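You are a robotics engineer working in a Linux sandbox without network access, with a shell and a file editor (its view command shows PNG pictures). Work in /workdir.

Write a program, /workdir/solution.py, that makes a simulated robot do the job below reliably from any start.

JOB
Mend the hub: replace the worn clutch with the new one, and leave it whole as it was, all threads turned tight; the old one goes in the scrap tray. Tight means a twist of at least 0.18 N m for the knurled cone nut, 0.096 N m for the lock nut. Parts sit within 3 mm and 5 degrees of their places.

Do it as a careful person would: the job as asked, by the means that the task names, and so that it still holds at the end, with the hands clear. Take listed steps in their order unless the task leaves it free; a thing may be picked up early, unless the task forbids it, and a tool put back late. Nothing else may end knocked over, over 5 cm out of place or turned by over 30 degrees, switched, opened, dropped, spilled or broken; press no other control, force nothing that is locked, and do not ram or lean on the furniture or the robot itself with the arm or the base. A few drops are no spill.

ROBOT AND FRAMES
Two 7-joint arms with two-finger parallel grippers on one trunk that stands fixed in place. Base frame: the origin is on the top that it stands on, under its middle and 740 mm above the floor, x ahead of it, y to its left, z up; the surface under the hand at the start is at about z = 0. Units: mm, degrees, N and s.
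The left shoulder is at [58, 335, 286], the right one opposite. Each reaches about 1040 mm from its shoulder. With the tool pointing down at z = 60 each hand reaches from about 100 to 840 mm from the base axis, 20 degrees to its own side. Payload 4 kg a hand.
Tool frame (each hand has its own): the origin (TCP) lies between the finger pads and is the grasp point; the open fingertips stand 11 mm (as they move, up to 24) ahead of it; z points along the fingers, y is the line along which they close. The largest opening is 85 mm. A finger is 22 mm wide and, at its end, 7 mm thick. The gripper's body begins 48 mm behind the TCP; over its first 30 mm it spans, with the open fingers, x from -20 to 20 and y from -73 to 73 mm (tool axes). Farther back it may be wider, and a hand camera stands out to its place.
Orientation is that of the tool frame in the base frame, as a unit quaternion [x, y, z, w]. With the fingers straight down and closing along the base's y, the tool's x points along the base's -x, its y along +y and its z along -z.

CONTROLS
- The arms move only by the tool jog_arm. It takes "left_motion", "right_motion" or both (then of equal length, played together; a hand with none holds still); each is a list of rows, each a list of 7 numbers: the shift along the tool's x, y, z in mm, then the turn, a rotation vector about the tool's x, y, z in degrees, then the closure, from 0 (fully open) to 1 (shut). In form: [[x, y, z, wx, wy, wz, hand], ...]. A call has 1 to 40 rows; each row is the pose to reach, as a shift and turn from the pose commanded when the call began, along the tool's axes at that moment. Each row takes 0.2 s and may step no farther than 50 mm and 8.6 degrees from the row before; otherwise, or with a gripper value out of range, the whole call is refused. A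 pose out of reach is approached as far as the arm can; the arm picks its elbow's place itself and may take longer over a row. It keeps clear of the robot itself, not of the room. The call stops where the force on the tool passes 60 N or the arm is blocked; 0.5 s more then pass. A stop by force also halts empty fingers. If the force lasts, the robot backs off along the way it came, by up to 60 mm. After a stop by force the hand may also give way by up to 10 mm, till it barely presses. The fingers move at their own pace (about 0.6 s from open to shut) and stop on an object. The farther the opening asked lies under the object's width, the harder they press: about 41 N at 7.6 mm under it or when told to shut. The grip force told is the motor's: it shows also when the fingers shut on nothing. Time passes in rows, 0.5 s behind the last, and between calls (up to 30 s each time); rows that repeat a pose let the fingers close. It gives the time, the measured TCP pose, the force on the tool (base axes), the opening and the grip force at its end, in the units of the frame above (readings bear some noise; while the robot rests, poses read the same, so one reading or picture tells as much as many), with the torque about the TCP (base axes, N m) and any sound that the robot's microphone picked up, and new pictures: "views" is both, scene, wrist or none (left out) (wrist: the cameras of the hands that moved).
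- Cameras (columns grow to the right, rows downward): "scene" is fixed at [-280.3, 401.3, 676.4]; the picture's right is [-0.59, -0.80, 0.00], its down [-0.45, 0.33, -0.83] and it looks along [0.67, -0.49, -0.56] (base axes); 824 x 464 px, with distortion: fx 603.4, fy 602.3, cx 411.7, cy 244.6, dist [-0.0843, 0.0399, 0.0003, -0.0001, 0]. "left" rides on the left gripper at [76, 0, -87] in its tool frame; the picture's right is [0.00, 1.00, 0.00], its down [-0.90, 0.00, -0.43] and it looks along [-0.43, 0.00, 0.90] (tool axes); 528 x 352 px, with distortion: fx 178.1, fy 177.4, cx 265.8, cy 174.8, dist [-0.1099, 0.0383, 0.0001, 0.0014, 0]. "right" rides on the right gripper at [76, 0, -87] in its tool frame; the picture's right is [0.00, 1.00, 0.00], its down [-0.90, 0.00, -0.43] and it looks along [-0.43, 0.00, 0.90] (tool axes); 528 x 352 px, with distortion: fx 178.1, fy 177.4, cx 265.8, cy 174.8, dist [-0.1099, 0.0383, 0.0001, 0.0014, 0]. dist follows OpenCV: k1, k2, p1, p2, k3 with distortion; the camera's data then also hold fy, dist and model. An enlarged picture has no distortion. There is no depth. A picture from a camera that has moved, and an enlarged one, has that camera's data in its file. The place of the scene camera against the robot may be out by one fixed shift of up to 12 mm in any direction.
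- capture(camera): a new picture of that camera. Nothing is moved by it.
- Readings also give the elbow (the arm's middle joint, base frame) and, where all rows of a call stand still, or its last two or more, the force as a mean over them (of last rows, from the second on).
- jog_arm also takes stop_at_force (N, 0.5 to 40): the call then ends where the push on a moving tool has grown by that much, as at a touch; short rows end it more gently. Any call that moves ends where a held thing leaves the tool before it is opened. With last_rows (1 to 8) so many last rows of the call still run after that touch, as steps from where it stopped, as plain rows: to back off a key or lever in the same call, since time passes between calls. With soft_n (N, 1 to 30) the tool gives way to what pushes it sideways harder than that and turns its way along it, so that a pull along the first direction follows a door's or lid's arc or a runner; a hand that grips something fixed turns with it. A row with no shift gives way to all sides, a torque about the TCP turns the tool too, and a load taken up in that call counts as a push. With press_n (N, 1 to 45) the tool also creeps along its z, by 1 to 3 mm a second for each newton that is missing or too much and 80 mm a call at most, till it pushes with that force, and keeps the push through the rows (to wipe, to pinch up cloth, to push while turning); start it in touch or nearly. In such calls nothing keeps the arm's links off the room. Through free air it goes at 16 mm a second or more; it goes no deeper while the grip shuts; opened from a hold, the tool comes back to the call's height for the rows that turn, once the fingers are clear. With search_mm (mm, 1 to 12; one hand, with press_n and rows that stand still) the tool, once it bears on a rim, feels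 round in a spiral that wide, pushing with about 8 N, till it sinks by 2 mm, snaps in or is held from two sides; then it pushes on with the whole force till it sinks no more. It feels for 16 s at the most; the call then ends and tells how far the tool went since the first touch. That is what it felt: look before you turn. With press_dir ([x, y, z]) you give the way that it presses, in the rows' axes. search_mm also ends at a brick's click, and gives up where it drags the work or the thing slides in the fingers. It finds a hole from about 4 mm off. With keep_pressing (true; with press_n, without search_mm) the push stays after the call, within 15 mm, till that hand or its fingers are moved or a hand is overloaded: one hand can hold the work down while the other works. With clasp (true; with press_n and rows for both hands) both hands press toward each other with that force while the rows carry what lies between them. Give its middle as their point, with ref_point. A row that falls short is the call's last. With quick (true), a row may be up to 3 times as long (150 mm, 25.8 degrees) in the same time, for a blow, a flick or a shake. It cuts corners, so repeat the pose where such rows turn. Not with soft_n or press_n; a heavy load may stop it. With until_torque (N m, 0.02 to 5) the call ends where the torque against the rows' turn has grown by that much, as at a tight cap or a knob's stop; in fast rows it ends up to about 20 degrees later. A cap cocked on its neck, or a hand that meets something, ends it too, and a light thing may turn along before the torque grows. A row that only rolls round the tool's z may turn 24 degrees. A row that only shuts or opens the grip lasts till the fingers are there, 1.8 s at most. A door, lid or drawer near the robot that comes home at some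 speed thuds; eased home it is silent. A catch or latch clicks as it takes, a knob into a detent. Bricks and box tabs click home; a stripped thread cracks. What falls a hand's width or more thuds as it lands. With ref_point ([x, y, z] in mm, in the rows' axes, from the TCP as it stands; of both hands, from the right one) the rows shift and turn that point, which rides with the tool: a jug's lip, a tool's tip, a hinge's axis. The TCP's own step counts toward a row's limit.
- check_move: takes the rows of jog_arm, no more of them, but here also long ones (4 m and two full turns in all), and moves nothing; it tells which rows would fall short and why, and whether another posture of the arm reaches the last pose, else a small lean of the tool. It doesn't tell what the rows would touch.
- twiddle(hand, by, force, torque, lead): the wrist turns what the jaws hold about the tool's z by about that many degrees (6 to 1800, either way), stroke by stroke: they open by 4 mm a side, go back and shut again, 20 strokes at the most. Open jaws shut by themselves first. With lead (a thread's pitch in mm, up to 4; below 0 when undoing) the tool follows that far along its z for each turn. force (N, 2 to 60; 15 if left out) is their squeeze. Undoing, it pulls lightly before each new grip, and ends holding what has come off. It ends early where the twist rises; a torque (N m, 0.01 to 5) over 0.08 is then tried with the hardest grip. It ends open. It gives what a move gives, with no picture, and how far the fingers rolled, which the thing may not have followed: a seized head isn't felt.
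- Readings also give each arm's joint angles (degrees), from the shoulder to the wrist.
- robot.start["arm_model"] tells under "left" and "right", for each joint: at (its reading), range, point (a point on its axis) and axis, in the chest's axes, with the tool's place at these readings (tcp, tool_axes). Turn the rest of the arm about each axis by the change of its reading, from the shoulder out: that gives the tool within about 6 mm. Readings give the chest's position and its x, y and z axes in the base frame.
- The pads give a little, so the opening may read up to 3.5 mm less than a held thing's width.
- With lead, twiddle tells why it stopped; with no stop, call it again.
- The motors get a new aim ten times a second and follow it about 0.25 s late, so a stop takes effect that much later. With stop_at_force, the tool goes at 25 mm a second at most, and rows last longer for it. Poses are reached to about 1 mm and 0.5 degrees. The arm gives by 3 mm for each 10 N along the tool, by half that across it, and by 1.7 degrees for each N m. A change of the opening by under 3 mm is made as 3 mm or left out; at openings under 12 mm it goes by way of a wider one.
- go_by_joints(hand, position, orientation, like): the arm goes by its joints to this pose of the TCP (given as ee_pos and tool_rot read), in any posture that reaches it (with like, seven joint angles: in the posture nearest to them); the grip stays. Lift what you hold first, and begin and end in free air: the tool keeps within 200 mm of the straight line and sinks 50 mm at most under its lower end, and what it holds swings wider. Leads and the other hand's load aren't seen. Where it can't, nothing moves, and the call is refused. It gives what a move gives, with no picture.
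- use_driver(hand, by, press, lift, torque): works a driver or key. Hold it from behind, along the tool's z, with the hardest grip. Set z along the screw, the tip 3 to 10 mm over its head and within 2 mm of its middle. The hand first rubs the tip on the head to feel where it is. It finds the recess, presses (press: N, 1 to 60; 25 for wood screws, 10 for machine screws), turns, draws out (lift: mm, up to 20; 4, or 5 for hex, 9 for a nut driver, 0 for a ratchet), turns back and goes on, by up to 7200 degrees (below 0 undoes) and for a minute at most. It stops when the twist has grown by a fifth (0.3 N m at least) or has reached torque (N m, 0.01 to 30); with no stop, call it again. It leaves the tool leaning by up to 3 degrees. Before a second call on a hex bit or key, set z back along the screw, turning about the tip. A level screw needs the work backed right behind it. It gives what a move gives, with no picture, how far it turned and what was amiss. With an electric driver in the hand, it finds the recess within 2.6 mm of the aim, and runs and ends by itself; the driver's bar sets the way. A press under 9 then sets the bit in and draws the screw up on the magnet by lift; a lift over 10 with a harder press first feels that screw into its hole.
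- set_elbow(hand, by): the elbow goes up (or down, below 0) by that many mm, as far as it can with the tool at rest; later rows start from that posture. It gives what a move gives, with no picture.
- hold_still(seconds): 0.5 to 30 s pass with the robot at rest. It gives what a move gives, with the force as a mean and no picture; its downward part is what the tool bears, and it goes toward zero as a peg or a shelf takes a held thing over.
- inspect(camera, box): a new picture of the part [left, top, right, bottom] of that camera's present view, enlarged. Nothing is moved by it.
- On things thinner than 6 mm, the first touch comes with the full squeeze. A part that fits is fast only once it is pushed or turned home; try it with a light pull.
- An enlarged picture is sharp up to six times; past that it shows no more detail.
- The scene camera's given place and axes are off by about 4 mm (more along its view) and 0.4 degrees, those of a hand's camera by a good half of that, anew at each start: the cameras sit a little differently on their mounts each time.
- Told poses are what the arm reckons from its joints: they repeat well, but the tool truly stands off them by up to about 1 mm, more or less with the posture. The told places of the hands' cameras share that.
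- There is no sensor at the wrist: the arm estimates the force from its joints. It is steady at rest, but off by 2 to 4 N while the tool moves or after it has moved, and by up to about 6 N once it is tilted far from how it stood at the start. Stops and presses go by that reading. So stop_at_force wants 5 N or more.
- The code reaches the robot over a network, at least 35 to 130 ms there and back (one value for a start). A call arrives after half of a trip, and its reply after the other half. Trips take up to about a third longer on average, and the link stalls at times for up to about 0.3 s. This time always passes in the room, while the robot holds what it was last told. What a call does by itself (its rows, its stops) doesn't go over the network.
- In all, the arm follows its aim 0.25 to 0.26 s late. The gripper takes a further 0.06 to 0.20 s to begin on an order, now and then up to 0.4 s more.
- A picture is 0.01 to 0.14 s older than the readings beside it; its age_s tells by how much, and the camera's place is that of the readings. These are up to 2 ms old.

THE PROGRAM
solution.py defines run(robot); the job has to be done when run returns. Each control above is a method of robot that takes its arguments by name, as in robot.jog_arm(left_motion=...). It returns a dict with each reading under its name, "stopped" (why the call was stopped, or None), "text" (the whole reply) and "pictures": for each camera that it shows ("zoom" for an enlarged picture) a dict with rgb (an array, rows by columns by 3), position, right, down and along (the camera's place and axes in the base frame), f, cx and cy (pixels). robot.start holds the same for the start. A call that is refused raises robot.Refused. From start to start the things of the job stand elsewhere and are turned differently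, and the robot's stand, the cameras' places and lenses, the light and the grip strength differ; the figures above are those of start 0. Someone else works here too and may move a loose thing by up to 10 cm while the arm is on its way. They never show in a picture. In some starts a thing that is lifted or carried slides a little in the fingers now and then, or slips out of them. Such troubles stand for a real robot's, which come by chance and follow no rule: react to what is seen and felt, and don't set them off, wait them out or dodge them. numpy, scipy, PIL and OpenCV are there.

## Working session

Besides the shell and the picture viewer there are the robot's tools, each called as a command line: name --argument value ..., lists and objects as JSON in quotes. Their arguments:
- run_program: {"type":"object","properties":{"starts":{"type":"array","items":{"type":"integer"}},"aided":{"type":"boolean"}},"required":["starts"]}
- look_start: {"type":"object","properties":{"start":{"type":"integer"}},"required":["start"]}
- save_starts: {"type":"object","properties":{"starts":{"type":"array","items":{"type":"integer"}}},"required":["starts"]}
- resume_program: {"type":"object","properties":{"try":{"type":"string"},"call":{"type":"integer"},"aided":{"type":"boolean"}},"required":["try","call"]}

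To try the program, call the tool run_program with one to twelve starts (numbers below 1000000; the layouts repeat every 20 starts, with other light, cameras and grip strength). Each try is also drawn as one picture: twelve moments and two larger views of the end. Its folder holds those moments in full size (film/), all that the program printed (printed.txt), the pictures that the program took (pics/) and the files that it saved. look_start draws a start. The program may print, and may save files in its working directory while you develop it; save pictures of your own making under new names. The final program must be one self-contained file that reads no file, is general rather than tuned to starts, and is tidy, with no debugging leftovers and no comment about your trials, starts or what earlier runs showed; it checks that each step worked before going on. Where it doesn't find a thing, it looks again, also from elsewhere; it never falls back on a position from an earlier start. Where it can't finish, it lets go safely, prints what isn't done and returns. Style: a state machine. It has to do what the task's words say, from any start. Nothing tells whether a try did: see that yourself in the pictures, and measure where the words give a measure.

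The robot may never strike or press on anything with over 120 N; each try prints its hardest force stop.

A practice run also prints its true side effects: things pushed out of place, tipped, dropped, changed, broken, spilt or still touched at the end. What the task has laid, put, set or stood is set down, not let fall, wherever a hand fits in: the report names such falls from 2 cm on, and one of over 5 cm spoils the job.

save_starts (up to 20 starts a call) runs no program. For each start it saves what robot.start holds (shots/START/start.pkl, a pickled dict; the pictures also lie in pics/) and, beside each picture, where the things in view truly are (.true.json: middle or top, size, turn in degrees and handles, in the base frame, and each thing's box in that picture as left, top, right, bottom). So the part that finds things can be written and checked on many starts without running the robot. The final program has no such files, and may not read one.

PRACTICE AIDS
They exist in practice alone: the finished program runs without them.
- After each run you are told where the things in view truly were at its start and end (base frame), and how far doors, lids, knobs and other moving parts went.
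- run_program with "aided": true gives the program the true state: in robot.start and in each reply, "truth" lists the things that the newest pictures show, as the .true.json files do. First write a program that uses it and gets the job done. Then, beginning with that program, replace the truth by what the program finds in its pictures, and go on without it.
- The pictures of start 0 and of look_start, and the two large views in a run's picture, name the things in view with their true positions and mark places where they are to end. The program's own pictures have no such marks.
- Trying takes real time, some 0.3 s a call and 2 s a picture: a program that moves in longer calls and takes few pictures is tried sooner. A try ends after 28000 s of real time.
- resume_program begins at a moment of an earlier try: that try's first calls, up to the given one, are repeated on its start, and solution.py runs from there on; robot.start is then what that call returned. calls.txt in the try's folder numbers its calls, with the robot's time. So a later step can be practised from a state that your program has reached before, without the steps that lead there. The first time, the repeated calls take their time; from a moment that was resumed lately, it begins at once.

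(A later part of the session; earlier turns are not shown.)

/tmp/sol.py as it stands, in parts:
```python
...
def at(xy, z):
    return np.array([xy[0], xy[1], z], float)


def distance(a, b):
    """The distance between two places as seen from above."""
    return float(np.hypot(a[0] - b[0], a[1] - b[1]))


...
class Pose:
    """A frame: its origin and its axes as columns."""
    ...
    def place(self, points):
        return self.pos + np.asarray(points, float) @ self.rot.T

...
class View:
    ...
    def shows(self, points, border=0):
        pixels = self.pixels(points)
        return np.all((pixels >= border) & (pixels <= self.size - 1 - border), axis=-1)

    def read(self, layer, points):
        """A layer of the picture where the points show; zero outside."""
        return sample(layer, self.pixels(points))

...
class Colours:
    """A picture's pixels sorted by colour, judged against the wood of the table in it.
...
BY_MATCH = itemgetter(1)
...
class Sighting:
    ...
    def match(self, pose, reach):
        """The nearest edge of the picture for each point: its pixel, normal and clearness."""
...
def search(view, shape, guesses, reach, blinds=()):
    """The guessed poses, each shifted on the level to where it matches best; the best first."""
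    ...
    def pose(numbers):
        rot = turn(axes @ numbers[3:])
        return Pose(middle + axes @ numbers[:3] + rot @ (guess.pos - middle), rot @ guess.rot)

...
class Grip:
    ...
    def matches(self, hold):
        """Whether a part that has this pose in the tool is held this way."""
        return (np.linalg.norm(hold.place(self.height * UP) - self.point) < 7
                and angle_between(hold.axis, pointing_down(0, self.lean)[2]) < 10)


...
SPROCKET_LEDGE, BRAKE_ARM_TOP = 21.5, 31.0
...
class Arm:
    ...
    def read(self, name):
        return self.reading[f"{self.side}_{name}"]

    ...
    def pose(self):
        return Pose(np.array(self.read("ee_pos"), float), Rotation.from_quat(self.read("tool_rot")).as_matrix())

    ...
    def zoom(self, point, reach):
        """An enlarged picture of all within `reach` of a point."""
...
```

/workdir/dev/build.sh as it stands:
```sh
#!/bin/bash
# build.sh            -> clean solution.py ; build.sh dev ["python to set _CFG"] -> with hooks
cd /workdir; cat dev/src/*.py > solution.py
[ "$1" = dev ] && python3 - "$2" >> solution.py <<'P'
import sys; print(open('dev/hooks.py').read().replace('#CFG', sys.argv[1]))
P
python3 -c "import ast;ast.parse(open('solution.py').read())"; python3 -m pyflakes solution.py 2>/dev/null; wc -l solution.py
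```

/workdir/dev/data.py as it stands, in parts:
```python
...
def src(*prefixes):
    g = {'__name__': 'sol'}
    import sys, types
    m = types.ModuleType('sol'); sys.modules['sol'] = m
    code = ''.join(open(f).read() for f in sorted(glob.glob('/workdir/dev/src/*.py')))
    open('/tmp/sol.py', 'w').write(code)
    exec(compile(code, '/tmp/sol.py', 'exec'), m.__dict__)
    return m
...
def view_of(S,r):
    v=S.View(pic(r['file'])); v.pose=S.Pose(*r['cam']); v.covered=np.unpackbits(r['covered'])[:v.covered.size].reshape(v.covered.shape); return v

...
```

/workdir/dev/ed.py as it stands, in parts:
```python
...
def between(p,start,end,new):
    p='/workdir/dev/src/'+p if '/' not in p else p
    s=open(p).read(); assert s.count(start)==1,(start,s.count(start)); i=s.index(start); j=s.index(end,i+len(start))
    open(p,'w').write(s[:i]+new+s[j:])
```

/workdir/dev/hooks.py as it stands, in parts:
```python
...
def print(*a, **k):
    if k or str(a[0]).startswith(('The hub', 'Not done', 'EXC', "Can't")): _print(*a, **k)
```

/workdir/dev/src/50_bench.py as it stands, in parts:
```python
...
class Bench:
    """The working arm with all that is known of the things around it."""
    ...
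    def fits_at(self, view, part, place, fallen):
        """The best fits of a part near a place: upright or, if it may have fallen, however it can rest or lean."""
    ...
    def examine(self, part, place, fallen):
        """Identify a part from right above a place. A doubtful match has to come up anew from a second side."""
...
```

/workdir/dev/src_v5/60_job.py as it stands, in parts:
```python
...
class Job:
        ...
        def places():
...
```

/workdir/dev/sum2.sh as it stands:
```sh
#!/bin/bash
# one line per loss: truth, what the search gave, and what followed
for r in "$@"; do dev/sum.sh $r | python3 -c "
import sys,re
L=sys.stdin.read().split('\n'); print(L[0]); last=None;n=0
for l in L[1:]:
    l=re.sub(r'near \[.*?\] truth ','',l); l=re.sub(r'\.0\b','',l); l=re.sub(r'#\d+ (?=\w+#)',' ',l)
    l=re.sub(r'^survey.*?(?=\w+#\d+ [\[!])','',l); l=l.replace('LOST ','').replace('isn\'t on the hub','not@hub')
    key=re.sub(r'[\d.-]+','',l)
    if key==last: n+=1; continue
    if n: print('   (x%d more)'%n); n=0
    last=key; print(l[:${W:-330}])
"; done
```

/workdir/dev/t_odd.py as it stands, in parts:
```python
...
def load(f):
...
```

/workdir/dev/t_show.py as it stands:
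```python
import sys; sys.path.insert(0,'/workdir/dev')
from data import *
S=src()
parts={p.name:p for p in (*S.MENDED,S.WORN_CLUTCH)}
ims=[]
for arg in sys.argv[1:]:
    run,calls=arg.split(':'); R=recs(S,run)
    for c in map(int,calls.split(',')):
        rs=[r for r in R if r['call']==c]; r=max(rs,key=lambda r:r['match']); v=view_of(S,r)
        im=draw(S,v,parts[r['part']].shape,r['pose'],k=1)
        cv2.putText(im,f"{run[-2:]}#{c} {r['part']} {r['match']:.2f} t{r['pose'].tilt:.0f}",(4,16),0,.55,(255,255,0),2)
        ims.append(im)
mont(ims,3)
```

View /workdir/pics/a.png

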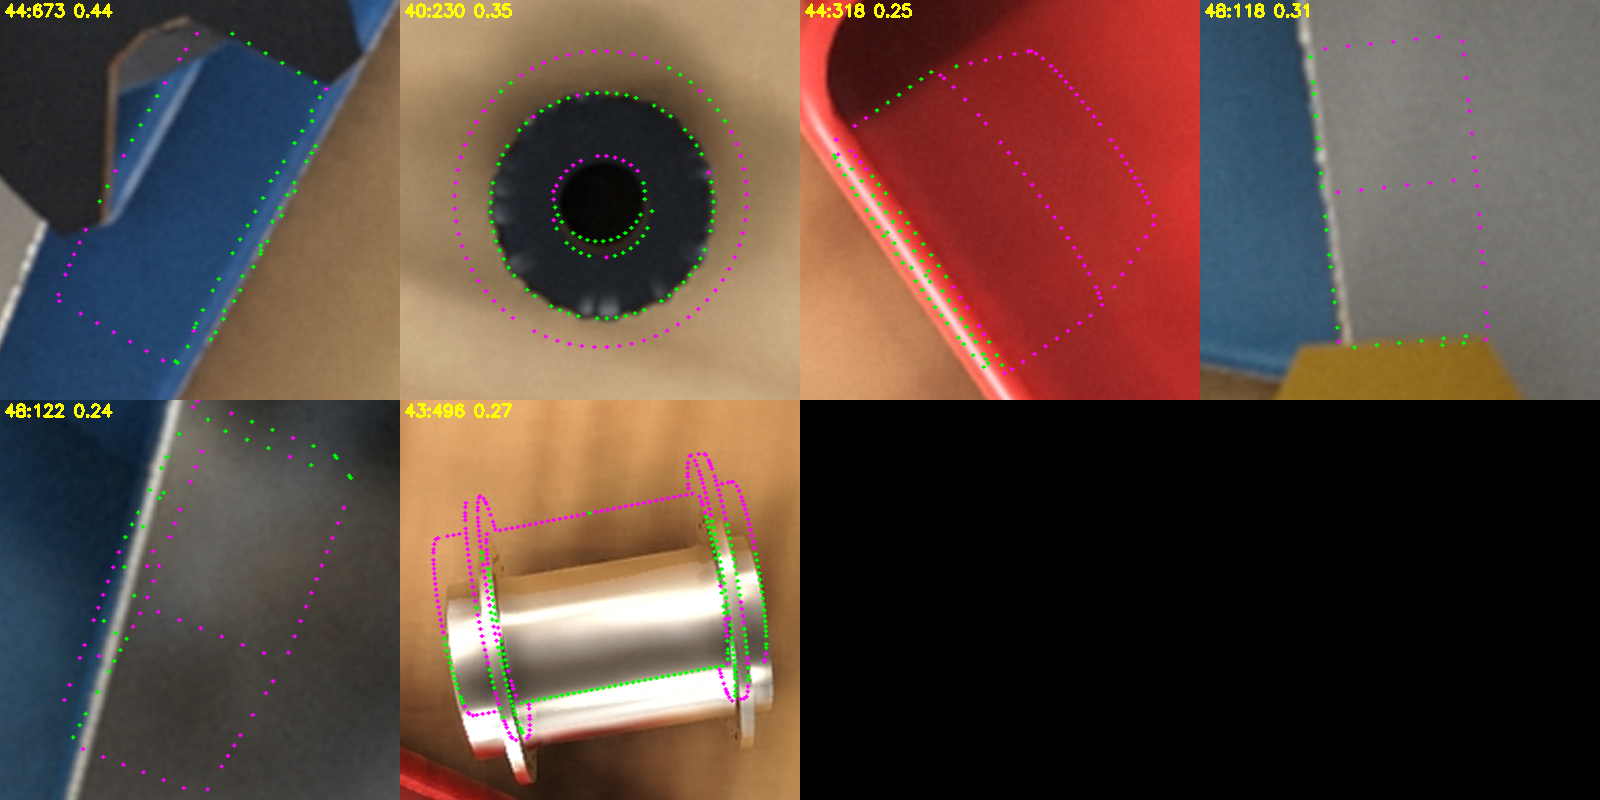

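```bash
cd /workdir && cat > /tmp/p6c.py <<'EOF'
import sys; sys.path.insert(0,'/workdir/dev')
from ed import *
between('50_bench.py', "    def identify(self", "    def examine(self", '''    def belief(self, view, part, pose):
        """How much a fit counts: less if it is partly out of view or on paint, nothing if it is on another part."""
        colours, corners, middle = Colours(view), pose.place(part.shape.corners), pose.place(part.shape.middle)
        others = [where.place(other.shape.middle) for other, where in self.places.items() if other is not part]
        painted = view.read(colours.red | colours.blue, 0.75 * corners + 0.25 * middle).mean()
        return view.shows(corners).mean() * (1 - painted / 2) * all(np.linalg.norm(middle - each) > 15 for each in others)

    def identify(self, part, place, fallen):
        """Look for a part near a place; gives its pose and how well it matches."""
        view = self.arm.zoom(place + part.shape.middle, part.shape.size + part.shape.reach + 3)
        fits = self.fits_at(view, part, place, fallen)
        if fallen and place[2] == 0 and distance(place, self.hub) < 100:
            fits += self.fits_at(view, part, at(place, BRAKE_ARM_TOP), fallen)
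        return max(((pose, match * self.belief(view, part, pose)) for pose, match in fits), key=BY_MATCH)

''')
EOF
python3 /tmp/p6c.py && dev/build.sh && python3 - <<'EOF'
import sys; sys.path.insert(0,'dev')
from data import *
S=src(); parts={p.name:p for p in (*S.MENDED,S.WORN_CLUTCH)}
res=pickle.load(open('/tmp/ident.pkl','rb'))
b=S.Bench.__new__(S.Bench); b.places={}
P=[];N=[]
for x in res:
    r=x['r']; v=view_of(S,r); pose=S.Pose(*x['pose']); k=b.belief(v,parts[r['part']],pose)
    (P if x['err'] is not None and x['err']<5 else N).append((r['part'][:4],round(float(x['m']),2),round(float(k),2)))
print('true',sorted(P,key=lambda e:e[2])[:12]); print('false',sorted(N,key=lambda e:-e[1])[:14])
EOF
```

```text
1729 solution.py
true [('worn', 0.68, 0.94), ('worn', 0.65, 0.97), ('worn', 0.56, 0.98), ('worn', 0.85, 0.99), ('shel', 0.6, 0.99), ('shel', 0.5, 0.99), ('worn', 0.83, 0.99), ('shel', 0.47, 0.99), ('new ', 0.49, 1.0), ('shel', 0.45, 1.0), ('new ', 0.57, 1.0), ('shel', 0.45, 1.0)]
false [('cone', 0.44, 0.52), ('worn', 0.35, 1.0), ('lock', 0.31, 1.0), ('worn', 0.29, 1.0), ('shel', 0.27, 1.0), ('worn', 0.25, 0.5), ('lock', 0.24, 1.0), ('worn', 0.22, 0.5), ('shel', 0.18, 1.0), ('new ', 0.18, 1.0), ('shel', 0.17, 1.0), ('new ', 0.17, 0.5), ('new ', 0.17, 1.0), ('worn', 0.16, 0.5)]
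```

```bash
cd /workdir && dev/build.sh dev
```

```text
1844 solution.py
```

run_program --starts '[60,61,62,63,65,67,68,69,70,72]' --aided true

```text
start 60: the program ran to its end; ended at 1208 s after 700 calls; force stops 0; side effects: none; picture: runs/024_start60/film.png
truly, at the start (base frame, mm): clutch middle [261.0, -106.0, 12.0], turned -33.0 degrees; hub shell middle [210.0, 100.0, 74.0], turned -90.0 degrees; sprocket driver middle [210.0, 100.0, 112.0], turned -90.0 degrees; knurled cone nut middle [210.0, 100.0, 134.0], turned -90.0 degrees; lock nut middle [210.0, 100.0, 145.0], turned -90.0 degrees; scrap tray top [451.0, -271.0, 4.0], turned -110.0 degrees; hub leaflet middle [453.0, 120.0, 133.0], turned -77.0 degrees; scrap tray middle [451.0, -271.0, 14.0], turned -110.0 degrees
truly, at the end (base frame, mm): clutch middle [211.0, 100.0, 79.0], turned 167.0 degrees; hub shell middle [210.0, 100.0, 74.0], turned -90.0 degrees; sprocket driver middle [211.0, 100.0, 112.0], turned -130.0 degrees; knurled cone nut middle [210.0, 100.0, 134.0], turned -117.0 degrees; lock nut middle [210.0, 100.0, 145.0], turned -90.0 degrees; worn clutch middle [451.0, -267.0, 16.0], turned 14.0 degrees; scrap tray top [451.0, -271.0, 4.0], turned -110.0 degrees; scrap tray middle [451.0, -271.0, 14.0], turned -110.0 degrees; pump valve middle [300.0, -575.0, 36.0], turned -90.0 degrees; dispenser leaflet middle [519.0, -620.0, 133.0], turned -90.0 degrees; shampoo button middle [236.0, -560.0, 18.0], turned -90.0 degrees; pump valve middle [300.0, -630.0, 36.0], turned -90.0 degrees; pump holder middle [300.0, -630.0, 22.0], turned 0.0 degrees
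The hub is mended and the worn clutch is in the scrap tray.

start 61: the program ran to its end; ended at 760 s after 414 calls; force stops 0; side effects: none; picture: runs/024_start61/film.png
truly, at the start (base frame, mm): clutch middle [307.0, 105.0, 12.0], turned 135.0 degrees; hub shell middle [210.0, 50.0, 74.0], turned -90.0 degrees; sprocket driver middle [210.0, 50.0, 112.0], turned -90.0 degrees; knurled cone nut middle [210.0, 50.0, 134.0], turned -90.0 degrees; lock nut middle [210.0, 50.0, 145.0], turned -90.0 degrees; scrap tray top [306.0, -294.0, 4.0], turned -73.0 degrees; hub leaflet middle [495.0, 135.0, 133.0], turned -82.0 degrees
truly, at the end (base frame, mm): clutch middle [211.0, 50.0, 79.0], turned -39.0 degrees; hub shell middle [210.0, 50.0, 74.0], turned -91.0 degrees; sprocket driver middle [211.0, 50.0, 112.0], turned -90.0 degrees; knurled cone nut middle [210.0, 50.0, 134.0], turned 135.0 degrees; lock nut middle [210.0, 50.0, 145.0], turned 149.0 degrees; worn clutch middle [305.0, -292.0, 16.0], turned -127.0 degrees; scrap tray top [306.0, -294.0, 4.0], turned -73.0 degrees; scrap tray middle [306.0, -294.0, 14.0], turned -73.0 degrees; pump valve middle [300.0, -625.0, 36.0], turned -90.0 degrees; shampoo button middle [236.0, -610.0, 18.0], turned -90.0 degrees; pump valve middle [300.0, -680.0, 36.0], turned -90.0 degrees; pump holder middle [300.0, -680.0, 22.0], turned 0.0 degrees
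The hub is mended and the worn clutch is in the scrap tray.

start 62: the program ran to its end; ended at 772 s after 401 calls; force stops 0; side effects: none; picture: runs/024_start62/film.png
truly, at the start (base frame, mm): clutch middle [114.0, -71.0, 12.0], turned 21.0 degrees; hub shell middle [160.0, 100.0, 74.0], turned -90.0 degrees; sprocket driver middle [160.0, 100.0, 112.0], turned -90.0 degrees; knurled cone nut middle [160.0, 100.0, 134.0], turned -90.0 degrees; lock nut middle [160.0, 100.0, 145.0], turned -90.0 degrees; scrap tray top [330.0, -256.0, 4.0], turned -105.0 degrees; hub leaflet middle [451.0, 248.0, 133.0], turned -72.0 degrees; scrap tray middle [330.0, -256.0, 14.0], turned -105.0 degrees
truly, at the end (base frame, mm): clutch middle [160.0, 99.0, 79.0], turned 21.0 degrees; hub shell middle [160.0, 100.0, 74.0], turned -89.0 degrees; sprocket driver middle [160.0, 101.0, 112.0], turned -90.0 degrees; knurled cone nut middle [160.0, 100.0, 134.0], turned 127.0 degrees; lock nut middle [160.0, 100.0, 145.0], turned 149.0 degrees; worn clutch middle [331.0, -255.0, 16.0], turned 31.0 degrees; scrap tray top [330.0, -256.0, 4.0], turned -105.0 degrees; scrap tray middle [330.0, -256.0, 14.0], turned -105.0 degrees; pump valve middle [250.0, -575.0, 36.0], turned -90.0 degrees; shampoo button middle [186.0, -560.0, 18.0], turned -90.0 degrees; dispenser leaflet middle [469.0, -620.0, 133.0], turned -90.0 degrees; pump valve middle [250.0, -630.0, 36.0], turned -90.0 degrees; pump holder middle [250.0, -630.0, 22.0], turned 0.0 degrees
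The hub is mended and the worn clutch is in the scrap tray.

start 63: the program ran to its end; ended at 893 s after 471 calls; force stops 0; side effects: none; picture: runs/024_start63/film.png
truly, at the start (base frame, mm): clutch middle [342.0, 27.0, 12.0], turned -126.0 degrees; hub shell middle [210.0, 100.0, 74.0], turned -90.0 degrees; sprocket driver middle [210.0, 100.0, 112.0], turned -90.0 degrees; knurled cone nut middle [210.0, 100.0, 134.0], turned -90.0 degrees; lock nut middle [210.0, 100.0, 145.0], turned -90.0 degrees; scrap tray top [317.0, -136.0, 4.0], turned -105.0 degrees; hub leaflet middle [518.0, 206.0, 133.0], turned -79.0 degrees; scrap tray middle [317.0, -136.0, 14.0], turned -105.0 degrees
truly, at the end (base frame, mm): clutch middle [211.0, 99.0, 79.0], turned 59.0 degrees; hub shell middle [210.0, 100.0, 74.0], turned -156.0 degrees; sprocket driver middle [209.0, 100.0, 112.0], turned -88.0 degrees; knurled cone nut middle [210.0, 100.0, 134.0], turned -146.0 degrees; lock nut middle [210.0, 100.0, 145.0], turned -142.0 degrees; worn clutch middle [317.0, -138.0, 16.0], turned 43.0 degrees; scrap tray top [317.0, -136.0, 4.0], turned -105.0 degrees; scrap tray middle [317.0, -136.0, 14.0], turned -105.0 degrees
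The hub is mended and the worn clutch is in the scrap tray.

start 65: the program ran to its end; ended at 956 s after 497 calls; force stops 0; side effects: none; picture: runs/024_start65/film.png
truly, at the start (base frame, mm): clutch middle [99.0, -25.0, 12.0], turned -141.0 degrees; hub shell middle [210.0, 50.0, 74.0], turned -90.0 degrees; sprocket driver middle [210.0, 50.0, 112.0], turned -90.0 degrees; knurled cone nut middle [210.0, 50.0, 134.0], turned -90.0 degrees; lock nut middle [210.0, 50.0, 145.0], turned -90.0 degrees; scrap tray top [214.0, -164.0, 4.0], turned 119.0 degrees; hub leaflet middle [467.0, 143.0, 133.0], turned -84.0 degrees
truly, at the end (base frame, mm): clutch middle [210.0, 51.0, 79.0], turned -161.0 degrees; hub shell middle [210.0, 51.0, 74.0], turned -91.0 degrees; sprocket driver middle [210.0, 51.0, 112.0], turned -171.0 degrees; knurled cone nut middle [210.0, 50.0, 134.0], turned 114.0 degrees; lock nut middle [210.0, 50.0, 145.0], turned 158.0 degrees; worn clutch middle [214.0, -161.0, 16.0], turned 84.0 degrees; scrap tray top [214.0, -164.0, 4.0], turned 119.0 degrees; scrap tray middle [214.0, -164.0, 14.0], turned 119.0 degrees
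The hub is mended and the worn clutch is in the scrap tray.

start 67: the program ran to its end; ended at 836 s after 420 calls; force stops 0; side effects: none; picture: runs/024_start67/film.png
truly, at the start (base frame, mm): clutch middle [426.0, 210.0, 12.0], turned -174.0 degrees; hub shell middle [450.0, 90.0, 74.0], turned 180.0 degrees; sprocket driver middle [450.0, 90.0, 112.0], turned 180.0 degrees; knurled cone nut middle [450.0, 90.0, 134.0], turned 180.0 degrees; lock nut middle [450.0, 90.0, 145.0], turned 180.0 degrees; scrap tray top [100.0, -127.0, 4.0], turned 172.0 degrees; hub leaflet middle [533.0, -178.0, 133.0], turned 173.0 degrees
truly, at the end (base frame, mm): clutch middle [451.0, 90.0, 79.0], turned 177.0 degrees; hub shell middle [450.0, 90.0, 74.0], turned 179.0 degrees; sprocket driver middle [451.0, 90.0, 112.0], turned -180.0 degrees; knurled cone nut middle [450.0, 90.0, 134.0], turned 41.0 degrees; lock nut middle [450.0, 90.0, 145.0], turned 60.0 degrees; worn clutch middle [98.0, -127.0, 16.0], turned -1.0 degrees; scrap tray top [100.0, -127.0, 4.0], turned 172.0 degrees; scrap tray middle [100.0, -127.0, 14.0], turned 172.0 degrees
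The hub is mended and the worn clutch is in the scrap tray.

start 68: the program ran to its end; ended at 734 s after 455 calls; force stops 0; side effects: none; picture: runs/024_start68/film.png
truly, at the start (base frame, mm): clutch middle [256.0, -4.0, 12.0], turned 178.0 degrees; hub shell middle [160.0, 150.0, 74.0], turned -90.0 degrees; sprocket driver middle [160.0, 150.0, 112.0], turned -90.0 degrees; knurled cone nut middle [160.0, 150.0, 134.0], turned -90.0 degrees; lock nut middle [160.0, 150.0, 145.0], turned -90.0 degrees; scrap tray top [396.0, -165.0, 4.0], turned -129.0 degrees; hub leaflet middle [431.0, 242.0, 133.0], turned -93.0 degrees; scrap tray middle [396.0, -165.0, 14.0], turned -129.0 degrees; game leaflet middle [726.0, 50.0, 133.0], turned 90.0 degrees
truly, at the end (base frame, mm): brake sleeve middle [160.0, 150.0, 56.0], turned -90.0 degrees; clutch middle [160.0, 150.0, 79.0], turned 31.0 degrees; hub shell middle [237.0, 9.0, 37.0], turned 90.0 degrees; sprocket driver middle [278.0, -112.0, 16.0], turned -136.0 degrees; knurled cone nut middle [250.0, 70.0, 6.0], turned 73.0 degrees; lock nut middle [181.0, -48.0, 5.0], turned 140.0 degrees; worn clutch middle [395.0, -161.0, 16.0], turned 10.0 degrees; scrap tray top [396.0, -165.0, 4.0], turned -129.0 degrees; hub leaflet middle [427.0, 256.0, 133.0], turned -94.0 degrees; scrap tray middle [396.0, -165.0, 14.0], turned -129.0 degrees
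Not done: the shell isn't on the hub; the sprocket isn't on the hub; the cone nut isn't on the hub; the lock nut isn't on the hub

start 69: the program ran to its end; ended at 806 s after 413 calls; force stops 0; side effects: none; picture: runs/024_start69/film.png
truly, at the start (base frame, mm): clutch middle [223.0, -26.0, 12.0], turned 132.0 degrees; hub shell middle [210.0, 100.0, 74.0], turned -90.0 degrees; sprocket driver middle [210.0, 100.0, 112.0], turned -90.0 degrees; knurled cone nut middle [210.0, 100.0, 134.0], turned -90.0 degrees; lock nut middle [210.0, 100.0, 145.0], turned -90.0 degrees; scrap tray top [258.0, -286.0, 4.0], turned -81.0 degrees; hub leaflet middle [464.0, 97.0, 133.0], turned -108.0 degrees; scrap tray middle [258.0, -286.0, 14.0], turned -81.0 degrees
truly, at the end (base frame, mm): clutch middle [209.0, 101.0, 79.0], turned 132.0 degrees; hub shell middle [210.0, 101.0, 74.0], turned -91.0 degrees; sprocket driver middle [210.0, 101.0, 112.0], turned -91.0 degrees; knurled cone nut middle [210.0, 100.0, 134.0], turned 126.0 degrees; lock nut middle [210.0, 100.0, 145.0], turned -70.0 degrees; worn clutch middle [258.0, -285.0, 16.0], turned -110.0 degrees; scrap tray top [258.0, -286.0, 4.0], turned -81.0 degrees; scrap tray middle [258.0, -286.0, 14.0], turned -81.0 degrees; pump valve middle [300.0, -575.0, 36.0], turned -90.0 degrees; shampoo button middle [236.0, -560.0, 18.0], turned -90.0 degrees; pump valve middle [300.0, -630.0, 36.0], turned -90.0 degrees; pump holder middle [300.0, -630.0, 22.0], turned 0.0 degrees; body wash button middle [236.0, -640.0, 18.0], turned -90.0 degrees; locking bar middle [186.0, -640.0, 9.0], turned -90.0 degrees
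The hub is mended and the worn clutch is in the scrap tray.

start 70: the program ran to its end; ended at 784 s after 408 calls; force stops 0; side effects: none; picture: runs/024_start70/film.png
truly, at the start (base frame, mm): clutch middle [292.0, 28.0, 12.0], turned -37.0 degrees; hub shell middle [210.0, 0.0, 74.0], turned -90.0 degrees; sprocket driver middle [210.0, 0.0, 112.0], turned -90.0 degrees; knurled cone nut middle [210.0, 0.0, 134.0], turned -90.0 degrees; lock nut middle [210.0, 0.0, 145.0], turned -90.0 degrees; scrap tray top [334.0, -187.0, 4.0], turned 108.0 degrees; hub leaflet middle [475.0, 141.0, 133.0], turned -89.0 degrees; scrap tray middle [334.0, -187.0, 14.0], turned 108.0 degrees
truly, at the end (base frame, mm): clutch middle [210.0, 0.0, 79.0], turned 3.0 degrees; hub shell middle [209.0, 0.0, 74.0], turned -91.0 degrees; sprocket driver middle [209.0, 0.0, 112.0], turned -90.0 degrees; knurled cone nut middle [210.0, 0.0, 134.0], turned 97.0 degrees; lock nut middle [210.0, 0.0, 145.0], turned 150.0 degrees; worn clutch middle [335.0, -187.0, 16.0], turned -120.0 degrees; scrap tray top [334.0, -187.0, 4.0], turned 108.0 degrees; scrap tray middle [334.0, -187.0, 14.0], turned 108.0 degrees
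The hub is mended and the worn clutch is in the scrap tray.

start 72: the program ran to its end; ended at 801 s after 431 calls; force stops 0; side effects: none; picture: runs/024_start72/film.png
truly, at the start (base frame, mm): clutch middle [299.0, 56.0, 12.0], turned 139.0 degrees; hub shell middle [210.0, 50.0, 74.0], turned -90.0 degrees; sprocket driver middle [210.0, 50.0, 112.0], turned -90.0 degrees; knurled cone nut middle [210.0, 50.0, 134.0], turned -90.0 degrees; lock nut middle [210.0, 50.0, 145.0], turned -90.0 degrees; scrap tray top [322.0, -371.0, 4.0], turned -54.0 degrees; hub leaflet middle [490.0, 29.0, 133.0], turned -104.0 degrees; scrap tray middle [322.0, -371.0, 14.0], turned -54.0 degrees
truly, at the end (base frame, mm): clutch middle [211.0, 50.0, 79.0], turned 179.0 degrees; hub shell middle [210.0, 50.0, 74.0], turned -85.0 degrees; sprocket driver middle [210.0, 51.0, 112.0], turned -89.0 degrees; knurled cone nut middle [210.0, 50.0, 134.0], turned 135.0 degrees; lock nut middle [210.0, 50.0, 145.0], turned 150.0 degrees; worn clutch middle [324.0, -367.0, 16.0], turned -117.0 degrees; scrap tray top [322.0, -371.0, 4.0], turned -54.0 degrees; scrap tray middle [322.0, -371.0, 14.0], turned -54.0 degrees; pump valve middle [300.0, -625.0, 36.0], turned -90.0 degrees; shampoo button middle [236.0, -610.0, 18.0], turned -90.0 degrees; pump valve middle [300.0, -680.0, 36.0], turned -90.0 degrees; pump holder middle [300.0, -680.0, 22.0], turned 0.0 degrees; body wash button middle [236.0, -690.0, 18.0], turned -90.0 degrees; dispenser leaflet middle [519.0, -670.0, 133.0], turned -90.0 degrees; locking bar middle [186.0, -690.0, 9.0], turned -90.0 degrees
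The hub is mended and the worn clutch is in the scrap tray.
```

```bash
cd /workdir && cat dev/sum.sh && W=400 dev/sum2.sh runs/024_start*
```

```text
#!/bin/bash
# compact story of a run: states, injections, slips, losses, identifications
for r in "$@"; do echo "== $r"; python3 - $r <<'P'
import sys,re
out=[];last=None;best=None
def flush():
    global best
    if best: out.append(best[1]); best=None
state=None
for l in open(sys.argv[1]+'/log.txt'):
    l=l.rstrip()
    m=re.match(r'STATE (\w+) #(\d+)',l)
    if m:
        flush(); state=m[1]
        if state!='recover': out.append(state[:7]+'#'+m[2])
    elif 'INJECT' in l: out.append('[inj '+l.split('drop ')[1]+']')
    elif 'left the tool' in l: out.append('[SLIP '+re.search(r'p=\[.*?\]',l)[0].replace('  ',' ')+']')
    elif l.startswith('TROUBLE') and 'left the fingers' not in l: out.append('!'+l.split(' ',2)[2]+'!')
    elif 'LOST' in l: out.append('\n  '+re.sub(r'\s+',' ',l))
    elif 'SEE' in l and state=='search_for':
        m=re.search(r'#(\d+) SEE (.*) \w+ m=([\d.-]+) (\[.*?\]) (tilt=\d+)',l); k=m[1]
        if best and best[2]!=k: flush()
        if not best or float(m[3])>best[0]: best=(float(m[3]),f"<#{k} {m[3]} {m[5][5:]}>",k)
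    elif 'Traceback' in l or 'REFUSED' in l: out.append(l)
flush()
s=' '.join(out); s=re.sub(r'(\w+#\d+ (![^!]*!) )(\w+#\d+ \2 )+',r'\1... ',s); print(s)
P
done
== runs/024_start60
pick_up#256 !the fingers missed the sprocket! search_#273 
   sprocket ([337, -104, 16], 0, -117) <#281 0.08 40> <#306 0.68 0> pick_up put_on pick_up put_on screw_o pick_up put_on#402 !the lock nut slides past its thread, so it is upside down! set_dow search_#423 
   lock nut ([283, -56, 5], 0, -130) <#431 0.85 0> pick_up set_dow search_#458 
   (x1 more)
   lock nut ([280, -59, 10], 90, 90) <#497 0.80 90> pick_up set_dow pick_up put_on#537 !the lock nut slides past its thread, so it is upside down! set_dow search_#558 
   lock nut ([281, -60, 5], 180, 40) <#566 0.87 0> pick_up set_dow search_#592 
   lock nut ([277, -65, 10], 90, -130) <#600 0.83 90> pick_up set_dow pick_up put_on screw_o check#686

== runs/024_start61
survey find_hu measure find_tr search_#43 <#48 0.53 0> unscrew take_of set_dow unscrew take_of set_dow take_of set_dow take_of set_dow take_of scrap pick_up put_on pick_up put_on pick_up put_on pick_up put_on screw_o pick_up put_on screw_o check#400

== runs/024_start62
survey find_hu measure find_tr search_#43 <#48 0.53 0> unscrew take_of set_dow unscrew take_of set_dow take_of set_dow take_of set_dow take_of scrap pick_up put_on pick_up put_on pick_up put_on pick_up put_on screw_o pick_up put_on screw_o check#387

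== runs/024_start63
pick_up#226 [SLIP p=[ 361. -309.8 111.6]] search_#244 
   shell ([361, -309, 37], 0, -160) <#252 0.71 0> pick_up search_#258 
   shell ([358, -361, 37], 0, -157) <#266 0.19 159> <#291 0.68 0> pick_up put_on pick_up put_on pick_up put_on screw_o pick_up put_on screw_o check#457

== runs/024_start65
take_of#115 [SLIP p=[211.  51. 190.7]] take_of set_dow take_of set_dow take_of set_dow take_of#190 [SLIP p=[216.  46.1 192.2]] take_of scrap pick_up put_on pick_up put_on pick_up#289 !the fingers missed the sprocket! search_#307 
   sprocket ([326, -261, 16], 0, -149) <#315 0.12 60> <#343 0.78 0> pick_up put_on pick_up put_on screw_o pick_up put_on screw_o check#483

== runs/024_start67
scrap#186 !the right arm stopped short: no room! scrap pick_up put_on pick_up put_on pick_up put_on pick_up put_on screw_o pick_up put_on screw_o check#405

== runs/024_start68
set_dow#164 !the shell met something on its way down! ... set_dow#285 [SLIP p=[189.4 18.6 133.5]] search_#290 
   shell ([69, -67, 31], 90, -174) <#298 0.09 140> <#326 0.58 90> take_of scrap pick_up put_on pick_up set_dow search_#404 
   shell ([225, -1, 31], 90, -160) <#412 0.57 90> pick_up set_dow pick_up#436 [SLIP p=[236.7  9.1 112.4]] give_up#451

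== runs/024_start69
survey find_hu measure find_tr search_#43 <#48 0.09 0> <#55 0.56 0> unscrew take_of set_dow unscrew take_of set_dow take_of set_dow take_of set_dow take_of scrap pick_up put_on pick_up put_on pick_up put_on pick_up put_on screw_o pick_up put_on screw_o check#399

== runs/024_start70
survey find_hu measure find_tr search_#43 <#48 0.54 0> unscrew take_of set_dow unscrew take_of set_dow take_of set_dow take_of set_dow take_of scrap pick_up put_on pick_up put_on pick_up put_on pick_up put_on screw_o pick_up put_on screw_o check#394

== runs/024_start72
survey find_hu measure find_tr search_#43 <#48 0.10 0> <#55 0.08 0> <#61 0.05 0> <#68 0.05 0> <#74 0.55 0> unscrew take_of set_dow unscrew take_of set_dow take_of set_dow take_of set_dow take_of scrap pick_up put_on pick_up put_on pick_up put_on pick_up put_on screw_o pick_up put_on screw_o check#417
```

```bash
cd /workdir && for s in 60 61 62 63 65 67 69 70 72; do python3 - runs/024_start$s <<'P'
import sys,re
L=open(sys.argv[1]+'/log.txt').read().split('\n'); out=[]
for i,l in enumerate(L):
    m=re.match(r'STATE put_on .*held=(lock|cone)',l)
    if m:
        j=i+1
        while not L[j].startswith(('STATE','TROUBLE')): j+=1
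        J=[x for x in L[i:j] if ' jog' in x]
        z=[(float(re.search(r'p=\[\s*\S+\s+\S+\s+([\d.]+)',x)[1]), re.search(r'F=\[.*?(-?\d+)\]',x)[1], 'T' if 'TOUCH' in x else '', float(re.search(r'w=([\d.]+)',x)[1])) for x in J]
        k=max(n for n,e in enumerate(z) if e[3]<28)
        out.append(m[1]+':'+' '.join(f"{a}{c}/{b}" for a,b,c,w in z[k-2:k+1]))
print(sys.argv[1][-2:],' | '.join(out))
P
done; sed -n '/STATE put_on #402/,/STATE recover/p' runs/024_start60/log.txt | cut -c1-230; grep -B9 -A3 "fingers missed" runs/024_start60/log.txt | cut -c1-260
```

```text
65 cone:159.6T/1 159.5/1 205.6/1 | lock:172.5T/1 172.4/1 217.5/-1
STATE put_on #402 t=754 stack=4 held=lock nut
  #404 jog5 t=756 p=[290.5 -30.3 194.2] yaw=80 ln=-0.3 F=[ 0 -1 -2] w=18.9 g=35 q3567=[-1, 1, 54, 27] ez=688 
  #405 jog6 t=758 p=[210.3  99.9 192.9] yaw=101 ln=-0.3 F=[ 0 -3 -3] w=18.9 g=34 q3567=[-9, 5, 60, 26] ez=662 
   APPROACH n=24 got=0
   #407 SEE lock nut held m=0.71 [211.2  98.6 173.9] tilt=1 az=71 err=[ 0.2 -1.4 -2.1] ttilt=0 tyaw=-109.0 seen-hold=[-1.2  0.8 -0.9] pitch=-1.4 true-hold=[ 0.2  0.9 -3. ]
  #408 jog1 t=760 p=[210.   99.8 183.1] yaw=101 ln=-0.3 F=[ 0 -2 -2] w=18.9 g=34 q3567=[-9, 5, 58, 26] ez=659 
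  #410 jog7 t=763 p=[210.3 100.8 174.1] yaw=101 ln=-0.3 F=[-2 -1 -1] w=18.9 g=34 q3567=[-9, 5, 57, 26] ez=657 
  #411 jog8 t=765 p=[209.2 100.3 166.4] yaw=101 ln=-0.3 F=[-3 -3  4] w=18.9 g=34 q3567=[-9, 5, 56, 25] ez=655 
TROUBLE put_on the lock nut slides past its thread, so it is upside down
  TRUTH lock nut [210. 100. 151.] 0; cone nut [210. 100. 134.] 0; sprocket [211. 100. 112.] 0; shell [210. 100.  74.] 0; new clutch [211. 100.  79.] 0; worn clutch [ 451. -267.   16.] 0
STATE recover #413 t=765 stack=4 held=lock nut
  #260 jog7 t=482 p=[ 320.8 -178.   185.4] yaw=100 ln=-0.3 F=[-1 -1 -3] w=52.8 g=0 q3567=[9, -2, 49, 72] ez=701 
  #261 jog2 t=484 p=[ 320.2 -178.7  101. ] yaw=100 ln=-0.1 F=[-1 -2 -2] w=52.8 g=0 q3567=[11, -7, 30, 77] ez=682 
   APPROACH n=13 got=0
   #263 SEE sprocket table m=0.61 [ 320.  -178.6   15.6] tilt=0 az=-36 err=[-1.   0.4 -0.4] ttilt=0 tyaw=-116.0 
   #263 SEE sprocket table m=0.61 [ 320.  -178.6   15.6] tilt=0 az=-36 err=[-1.   0.4 -0.4] ttilt=0 tyaw=-116.0 
  #264 jog7 t=487 p=[ 320.2 -178.5   70.8] yaw=100 ln=-0.2 F=[-1 -2  0] w=52.8 g=0 q3567=[9, -9, 24, 79] ez=668 
  #265 jog1 t=488 p=[ 320.3 -178.3   71.1] yaw=100 ln=-0.1 F=[-1 -2  0] w=52.8 g=0 q3567=[9, -9, 24, 79] ez=668 
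  #267 jog6 t=490 p=[ 320.2 -178.7   46.4] yaw=100 ln=-0.2 F=[0 0 0] w=52.8 g=0 q3567=[7, -10, 18, 80] ez=654 
  #269 jog1 t=493 p=[ 320.3 -178.6   46.7] yaw=100 ln=-0.1 F=[1 0 0] w=24.9 g=0 q3567=[7, -10, 18, 80] ez=655 
TROUBLE pick_up the fingers missed the sprocket
  TRUTH lock nut [291. -30.   5.] 0; cone nut [110. 170.   6.] 0; sprocket [ 337. -104.   16.] 0; shell [210. 100.  74.] 0; new clutch [211. 100.  79.] 0; worn clutch [ 451. -267.   16.] 0
STATE recover #271 t=493 stack=2 held=None
  #273 jog9 t=496 p=[ 320.  -178.8  210.4] yaw=100 ln=-0.0 F=[-2 -1 -3] w=24.9 g=0 q3567=[12, -2, 54, 72] ez=704 Traceback (most recent call last):
  File "<stdin>", line 10, in <module>
ValueError: max() iterable argument is empty
Traceback (most recent call last):
  File "<stdin>", line 10, in <module>
ValueError: max() iterable argument is empty
Traceback (most recent call last):
  File "<stdin>", line 10, in <module>
ValueError: max() iterable argument is empty
Traceback (most recent call last):
  File "<stdin>", line 10, in <module>
ValueError: max() iterable argument is empty
Traceback (most recent call last):
  File "<stdin>", line 10, in <module>
ValueError: max() iterable argument is empty
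Traceback (most recent call last):
  File "<stdin>", line 10, in <module>
ValueError: max() iterable argument is empty
Traceback (most recent call last):
  File "<stdin>", line 10, in <module>
ValueError: max() iterable argument is empty
Traceback (most recent call last):
  File "<stdin>", line 10, in <module>
ValueError: max() iterable argument is empty
```

```bash
cd /workdir && sed -n '/STATE take_off #15[0-9]/,/#186 /p' runs/024_start68/log.txt | cut -c1-250 | head -60
```

```text
STATE take_off #151 t=345 stack=2 held=None
  #152 jog1 t=346 p=[258.3 -99.7 101.1] yaw=-20 ln=-0.3 F=[2 1 0] w=78.0 g=0 q3567=[10, -7, 31, -61] ez=681 
  #154 jog2 t=347 p=[ 258.2 -100.   190. ] yaw=-20 ln=-0.2 F=[0 2 0] w=78.0 g=0 q3567=[12, -3, 50, -66] ez=702 
  #155 jog6 t=349 p=[158.6 150.9 190.8] yaw=10 ln=-0.1 F=[0 2 0] w=78.0 g=0 q3567=[-2, 1, 62, -69] ez=649 
  #156 jog1 t=350 p=[158.7 150.  170.6] yaw=10 ln=-0.1 F=[1 1 1] w=78.0 g=0 q3567=[-2, 1, 58, -69] ez=644 
   APPROACH n=24 got=0
   #158 SEE shell hub m=0.58 [159.3 150.7  73.5] tilt=0 az=0 err=[-0.7  0.7 -0.5] ttilt=0 tyaw=-90.0 
   #158 SEE shell hub m=0.58 [159.3 150.7  73.5] tilt=0 az=0 err=[-0.7  0.7 -0.5] ttilt=0 tyaw=-90.0 
  #159 jog4 t=352 p=[158.9 150.8 125.4] yaw=10 ln=-0.1 F=[0 1 0] w=78.0 g=0 q3567=[-2, 1, 52, -69] ez=629 
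  #161 jog1 t=354 p=[159.5 150.1 124.7] yaw=10 ln=-0.1 F=[0 1 0] w=78.0 g=0 q3567=[-2, 1, 51, -69] ez=629 
  #163 jog1 t=357 p=[158.9 150.2 123.9] yaw=10 ln=0.2 F=[0 1 1] w=44.4 g=33 q3567=[-2, 1, 52, -70] ez=628 
  #164 jog27 t=364 p=[159.1 150.1 254.4] yaw=10 ln=0.2 F=[ 0  0 -2] w=44.4 g=34 q3567=[-2, 1, 72, -69] ez=660 
STATE set_down #164 t=364 stack=1 held=shell
  #166 jog5 t=366 p=[188.7  19.  255.1] yaw=10 ln=0.2 F=[ 0  1 -2] w=44.4 g=34 q3567=[-1, 0, 65, -60] ez=698 
  #167 jog5 t=367 p=[188.6  19.6 116.4] yaw=10 ln=0.2 F=[-1  1 -2] w=44.4 g=33 q3567=[0, 0, 39, -60] ez=669 
   APPROACH n=24 got=0
   #169 SEE shell held m=0.54 [188.7  20.3  65.5] tilt=1 az=-0 err=[-1.3  0.3 -0.5] ttilt=0 tyaw=-90.0 seen-hold=[-0.4 -0.8  0.7] pitch=-0.6 true-hold=[ 0.8 -0.3  0.2]
  #170 jog7 t=370 p=[189.4  19.5 111.2] yaw=10 ln=0.1 F=[0 0 0] w=44.1 g=33 q3567=[0, 0, 38, -60] ez=667 stopped in row 3 : TOUCH 
TROUBLE set_down the shell met something on its way down
  TRUTH lock nut [180. -49.   5.] 0; cone nut [250.  70.   6.] 0; sprocket [ 259. -101.   16.] 0; shell [190.  20.  62.] 2; new clutch [256.  -4.  12.] 0; worn clutch [160. 150.  79.] 0
STATE recover #172 t=370 stack=1 held=shell
  #174 jog4 t=373 p=[189.1  20.  127.1] yaw=10 ln=0.2 F=[ 0  1 -3] w=44.1 g=33 q3567=[0, 0, 41, -60] ez=673 
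STATE set_down #174 t=373 stack=1 held=shell
  #176 jog3 t=374 p=[188.8  19.9 126.7] yaw=30 ln=0.2 F=[-1  0 -3] w=44.1 g=32 q3567=[-5, 3, 41, -43] ez=672 
  #177 jog1 t=375 p=[189.2  18.7 116.5] yaw=30 ln=0.2 F=[-1  1 -2] w=44.1 g=32 q3567=[-5, 4, 39, -43] ez=669 
   APPROACH n=24 got=0
   #179 SEE shell held m=0.54 [188.3  19.6  66.4] tilt=2 az=20 err=[-0.7  0.6 -0.6] ttilt=2 tyaw=-71.0 seen-hold=[-1.1 -1.2  0.4] pitch=-2.2 true-hold=[-0.8 -0.4 -0.2]
  #180 jog7 t=377 p=[189.7  19.3 111.6] yaw=30 ln=0.1 F=[-1  1 -1] w=44.1 g=33 q3567=[-5, 4, 38, -43] ez=667 stopped in row 4 : TOUCH 
TROUBLE set_down the shell met something on its way down
  TRUTH lock nut [180. -49.   5.] 0; cone nut [250.  70.   6.] 0; sprocket [ 259. -101.   16.] 0; shell [190.  20.  62.] 2; new clutch [256.  -4.  12.] 0; worn clutch [160. 150.  79.] 0
STATE recover #182 t=377 stack=1 held=shell
  #184 jog4 t=380 p=[189.5  19.9 128.2] yaw=30 ln=0.2 F=[ 1  1 -3] w=44.1 g=33 q3567=[-5, 3, 42, -43] ez=673 
STATE set_down #184 t=380 stack=1 held=shell
  #186 jog3 t=381 p=[189.7  17.7 128.3] yaw=50 ln=2.4 F=[ 0  2 -2] w=44.1 g=33 q3567=[-10, 7, 38, -27] ez=676 
```

```bash
cd /workdir && grep -A12 "STATE put_on.*held=cone" runs/024_start61/log.txt | cut -c1-200; python3 dev/t_show.py 024_start68:169,179 2>&1 | tail -2; ls runs/024_start68/film | head -20
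```

```text
STATE put_on #304 t=518 stack=3 held=cone nut
  #306 jog5 t=520 p=[110.6 169.3 193.3] yaw=40 ln=0.1 F=[ 0 -1  0] w=25.6 g=36 q3567=[1, 0, 63, -44] ez=644 
  #307 jog6 t=522 p=[210.4  48.7 193.4] yaw=30 ln=0.2 F=[0 0 1] w=24.8 g=35 q3567=[4, -2, 56, -36] ez=680 
   APPROACH n=24 got=0
   #309 SEE cone nut held m=0.52 [210.4  48.4 173.2] tilt=2 az=20 err=[ 0.4 -0.6 -0.8] ttilt=0 tyaw=137.0 seen-hold=[-0.2  0.7  0.9] pitch=1.7 true-hold=[-0.3  0.   0.1]
  #310 jog1 t=524 p=[210.6  49.7 183.2] yaw=30 ln=0.1 F=[ 0 -1  3] w=24.8 g=34 q3567=[4, -2, 54, -36] ez=678 
  #312 jog7 t=527 p=[210.3  49.7 173.9] yaw=30 ln=0.1 F=[ 0 -1  1] w=24.8 g=34 q3567=[4, -2, 52, -36] ez=676 
  #313 jog16 t=530 p=[209.9  50.1 159.4] yaw=30 ln=0.1 F=[0 0 3] w=24.8 g=34 q3567=[3, -2, 50, -36] ez=672 stopped in row 14 : TOUCH 
  #314 jog1 t=531 p=[210.9  49.4 159.3] yaw=30 ln=0.2 F=[1 0 2] w=42.0 g=0 q3567=[3, -2, 50, -36] ez=672 
  #315 jog2 t=532 p=[210.7  49.3 204.2] yaw=30 ln=0.1 F=[0 0 0] w=42.0 g=0 q3567=[3, -1, 57, -36] ez=682 
   #317 SEE cone nut hub m=0.39 [210.1  49.7 139.9] tilt=0 az=20 err=[ 0.1 -0.3 -0.1] ttilt=0 tyaw=137.0 
   #317 SEE cone nut hub m=0.38 [210.   49.7 139.8] tilt=0 az=20 err=[ 0.  -0.3 -0.2] ttilt=0 tyaw=137.0 
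STATE screw_on #317 t=533 stack=4 held=None
00_0s.png
01_48s.png
02_86s.png
03_138s.png
04_194s.png
05_288s.png
06_377s.png
07_422s.png
08_502s.png
09_589s.png
10_660s.png
11_734s.png
```

```bash
cd /workdir && cat > dev/t_depth.py <<'P'
import sys,re
for run in sys.argv[1:]:
    L=open(run+'/log.txt').read().split('\n'); out=[]
    for i,l in enumerate(L):
        m=re.match(r'STATE put_on .*held=(lock|cone)',l)
        if m:
            j=i+1
            while not L[j].startswith(('STATE','TROUBLE')): j+=1
            J=[x for x in L[i:j] if ' jog' in x]
            z=[(float(re.search(r'p=\[\s*\S+\s+\S+\s+([\d.]+)',x)[1]), re.search(r'F=\[.*?(-?\d+)\]',x)[1], 'T' if 'TOUCH' in x else '', float(re.search(r' w=([\d.]+)',x)[1])) for x in J]
            k=max([n for n,e in enumerate(z) if e[3]<28] or [0]); h=[re.search(r'true-hold=.*',x) for x in L[i:j] if 'held m' in x]
            out.append(m[1]+':'+' '.join(f"{a}{c}/{b}" for a,b,c,w in z[k:k+1])+(' '+h[-1][0][9:] if h and h[-1] else ''))
    print(run[-2:],' | '.join(out))
P
python3 dev/t_depth.py runs/024_start*
```

```text
60 cone:164.7T/-1 =[0.3 1.2 4.4] | lock:166.4/4 =[ 0.2  0.9 -3. ] | lock:165.8/2 =[ 0.3  0.3 -0.3] | lock:172.6T/1 =[ 0.6 -0.4  0.1]
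61 cone:159.4T/3 =[-0.3  0.   0.1] | lock:172.7T/3 =[ 0.3  0.1 -0. ]
62 cone:159.9T/2 =[ 0.7  0.3 -0. ] | lock:172.8T/1 =[-0.7 -0.5 -0.1]
63 cone:159.4T/0 =[-0.4  0.  -0.4] | lock:172.3T/0 =[ 1.1 -0.4  0.1]
65 cone:159.6T/1 =[-0.6 -0.3  0.4] | lock:172.5T/1 =[-1.3 -0.   0.1]
67 cone:160.0T/0 =[-0.1  0.5  0.1] | lock:172.5T/0 =[ 0.6 -0.3  0.2]
68 
69 cone:160.0T/0 =[ 0.2 -0.  -0.1] | lock:173.0T/1 =[-0.3 -1.  -0.1]
70 cone:160.1T/1 =[ 0.2  0.5 -0.8] | lock:172.3T/0 =[-0.1  0.2  0.5]
72 cone:159.8T/2 =[-0.2 -0.2 -0.7] | lock:172.1T/1 =[-0.7  0.5  0.1]
```

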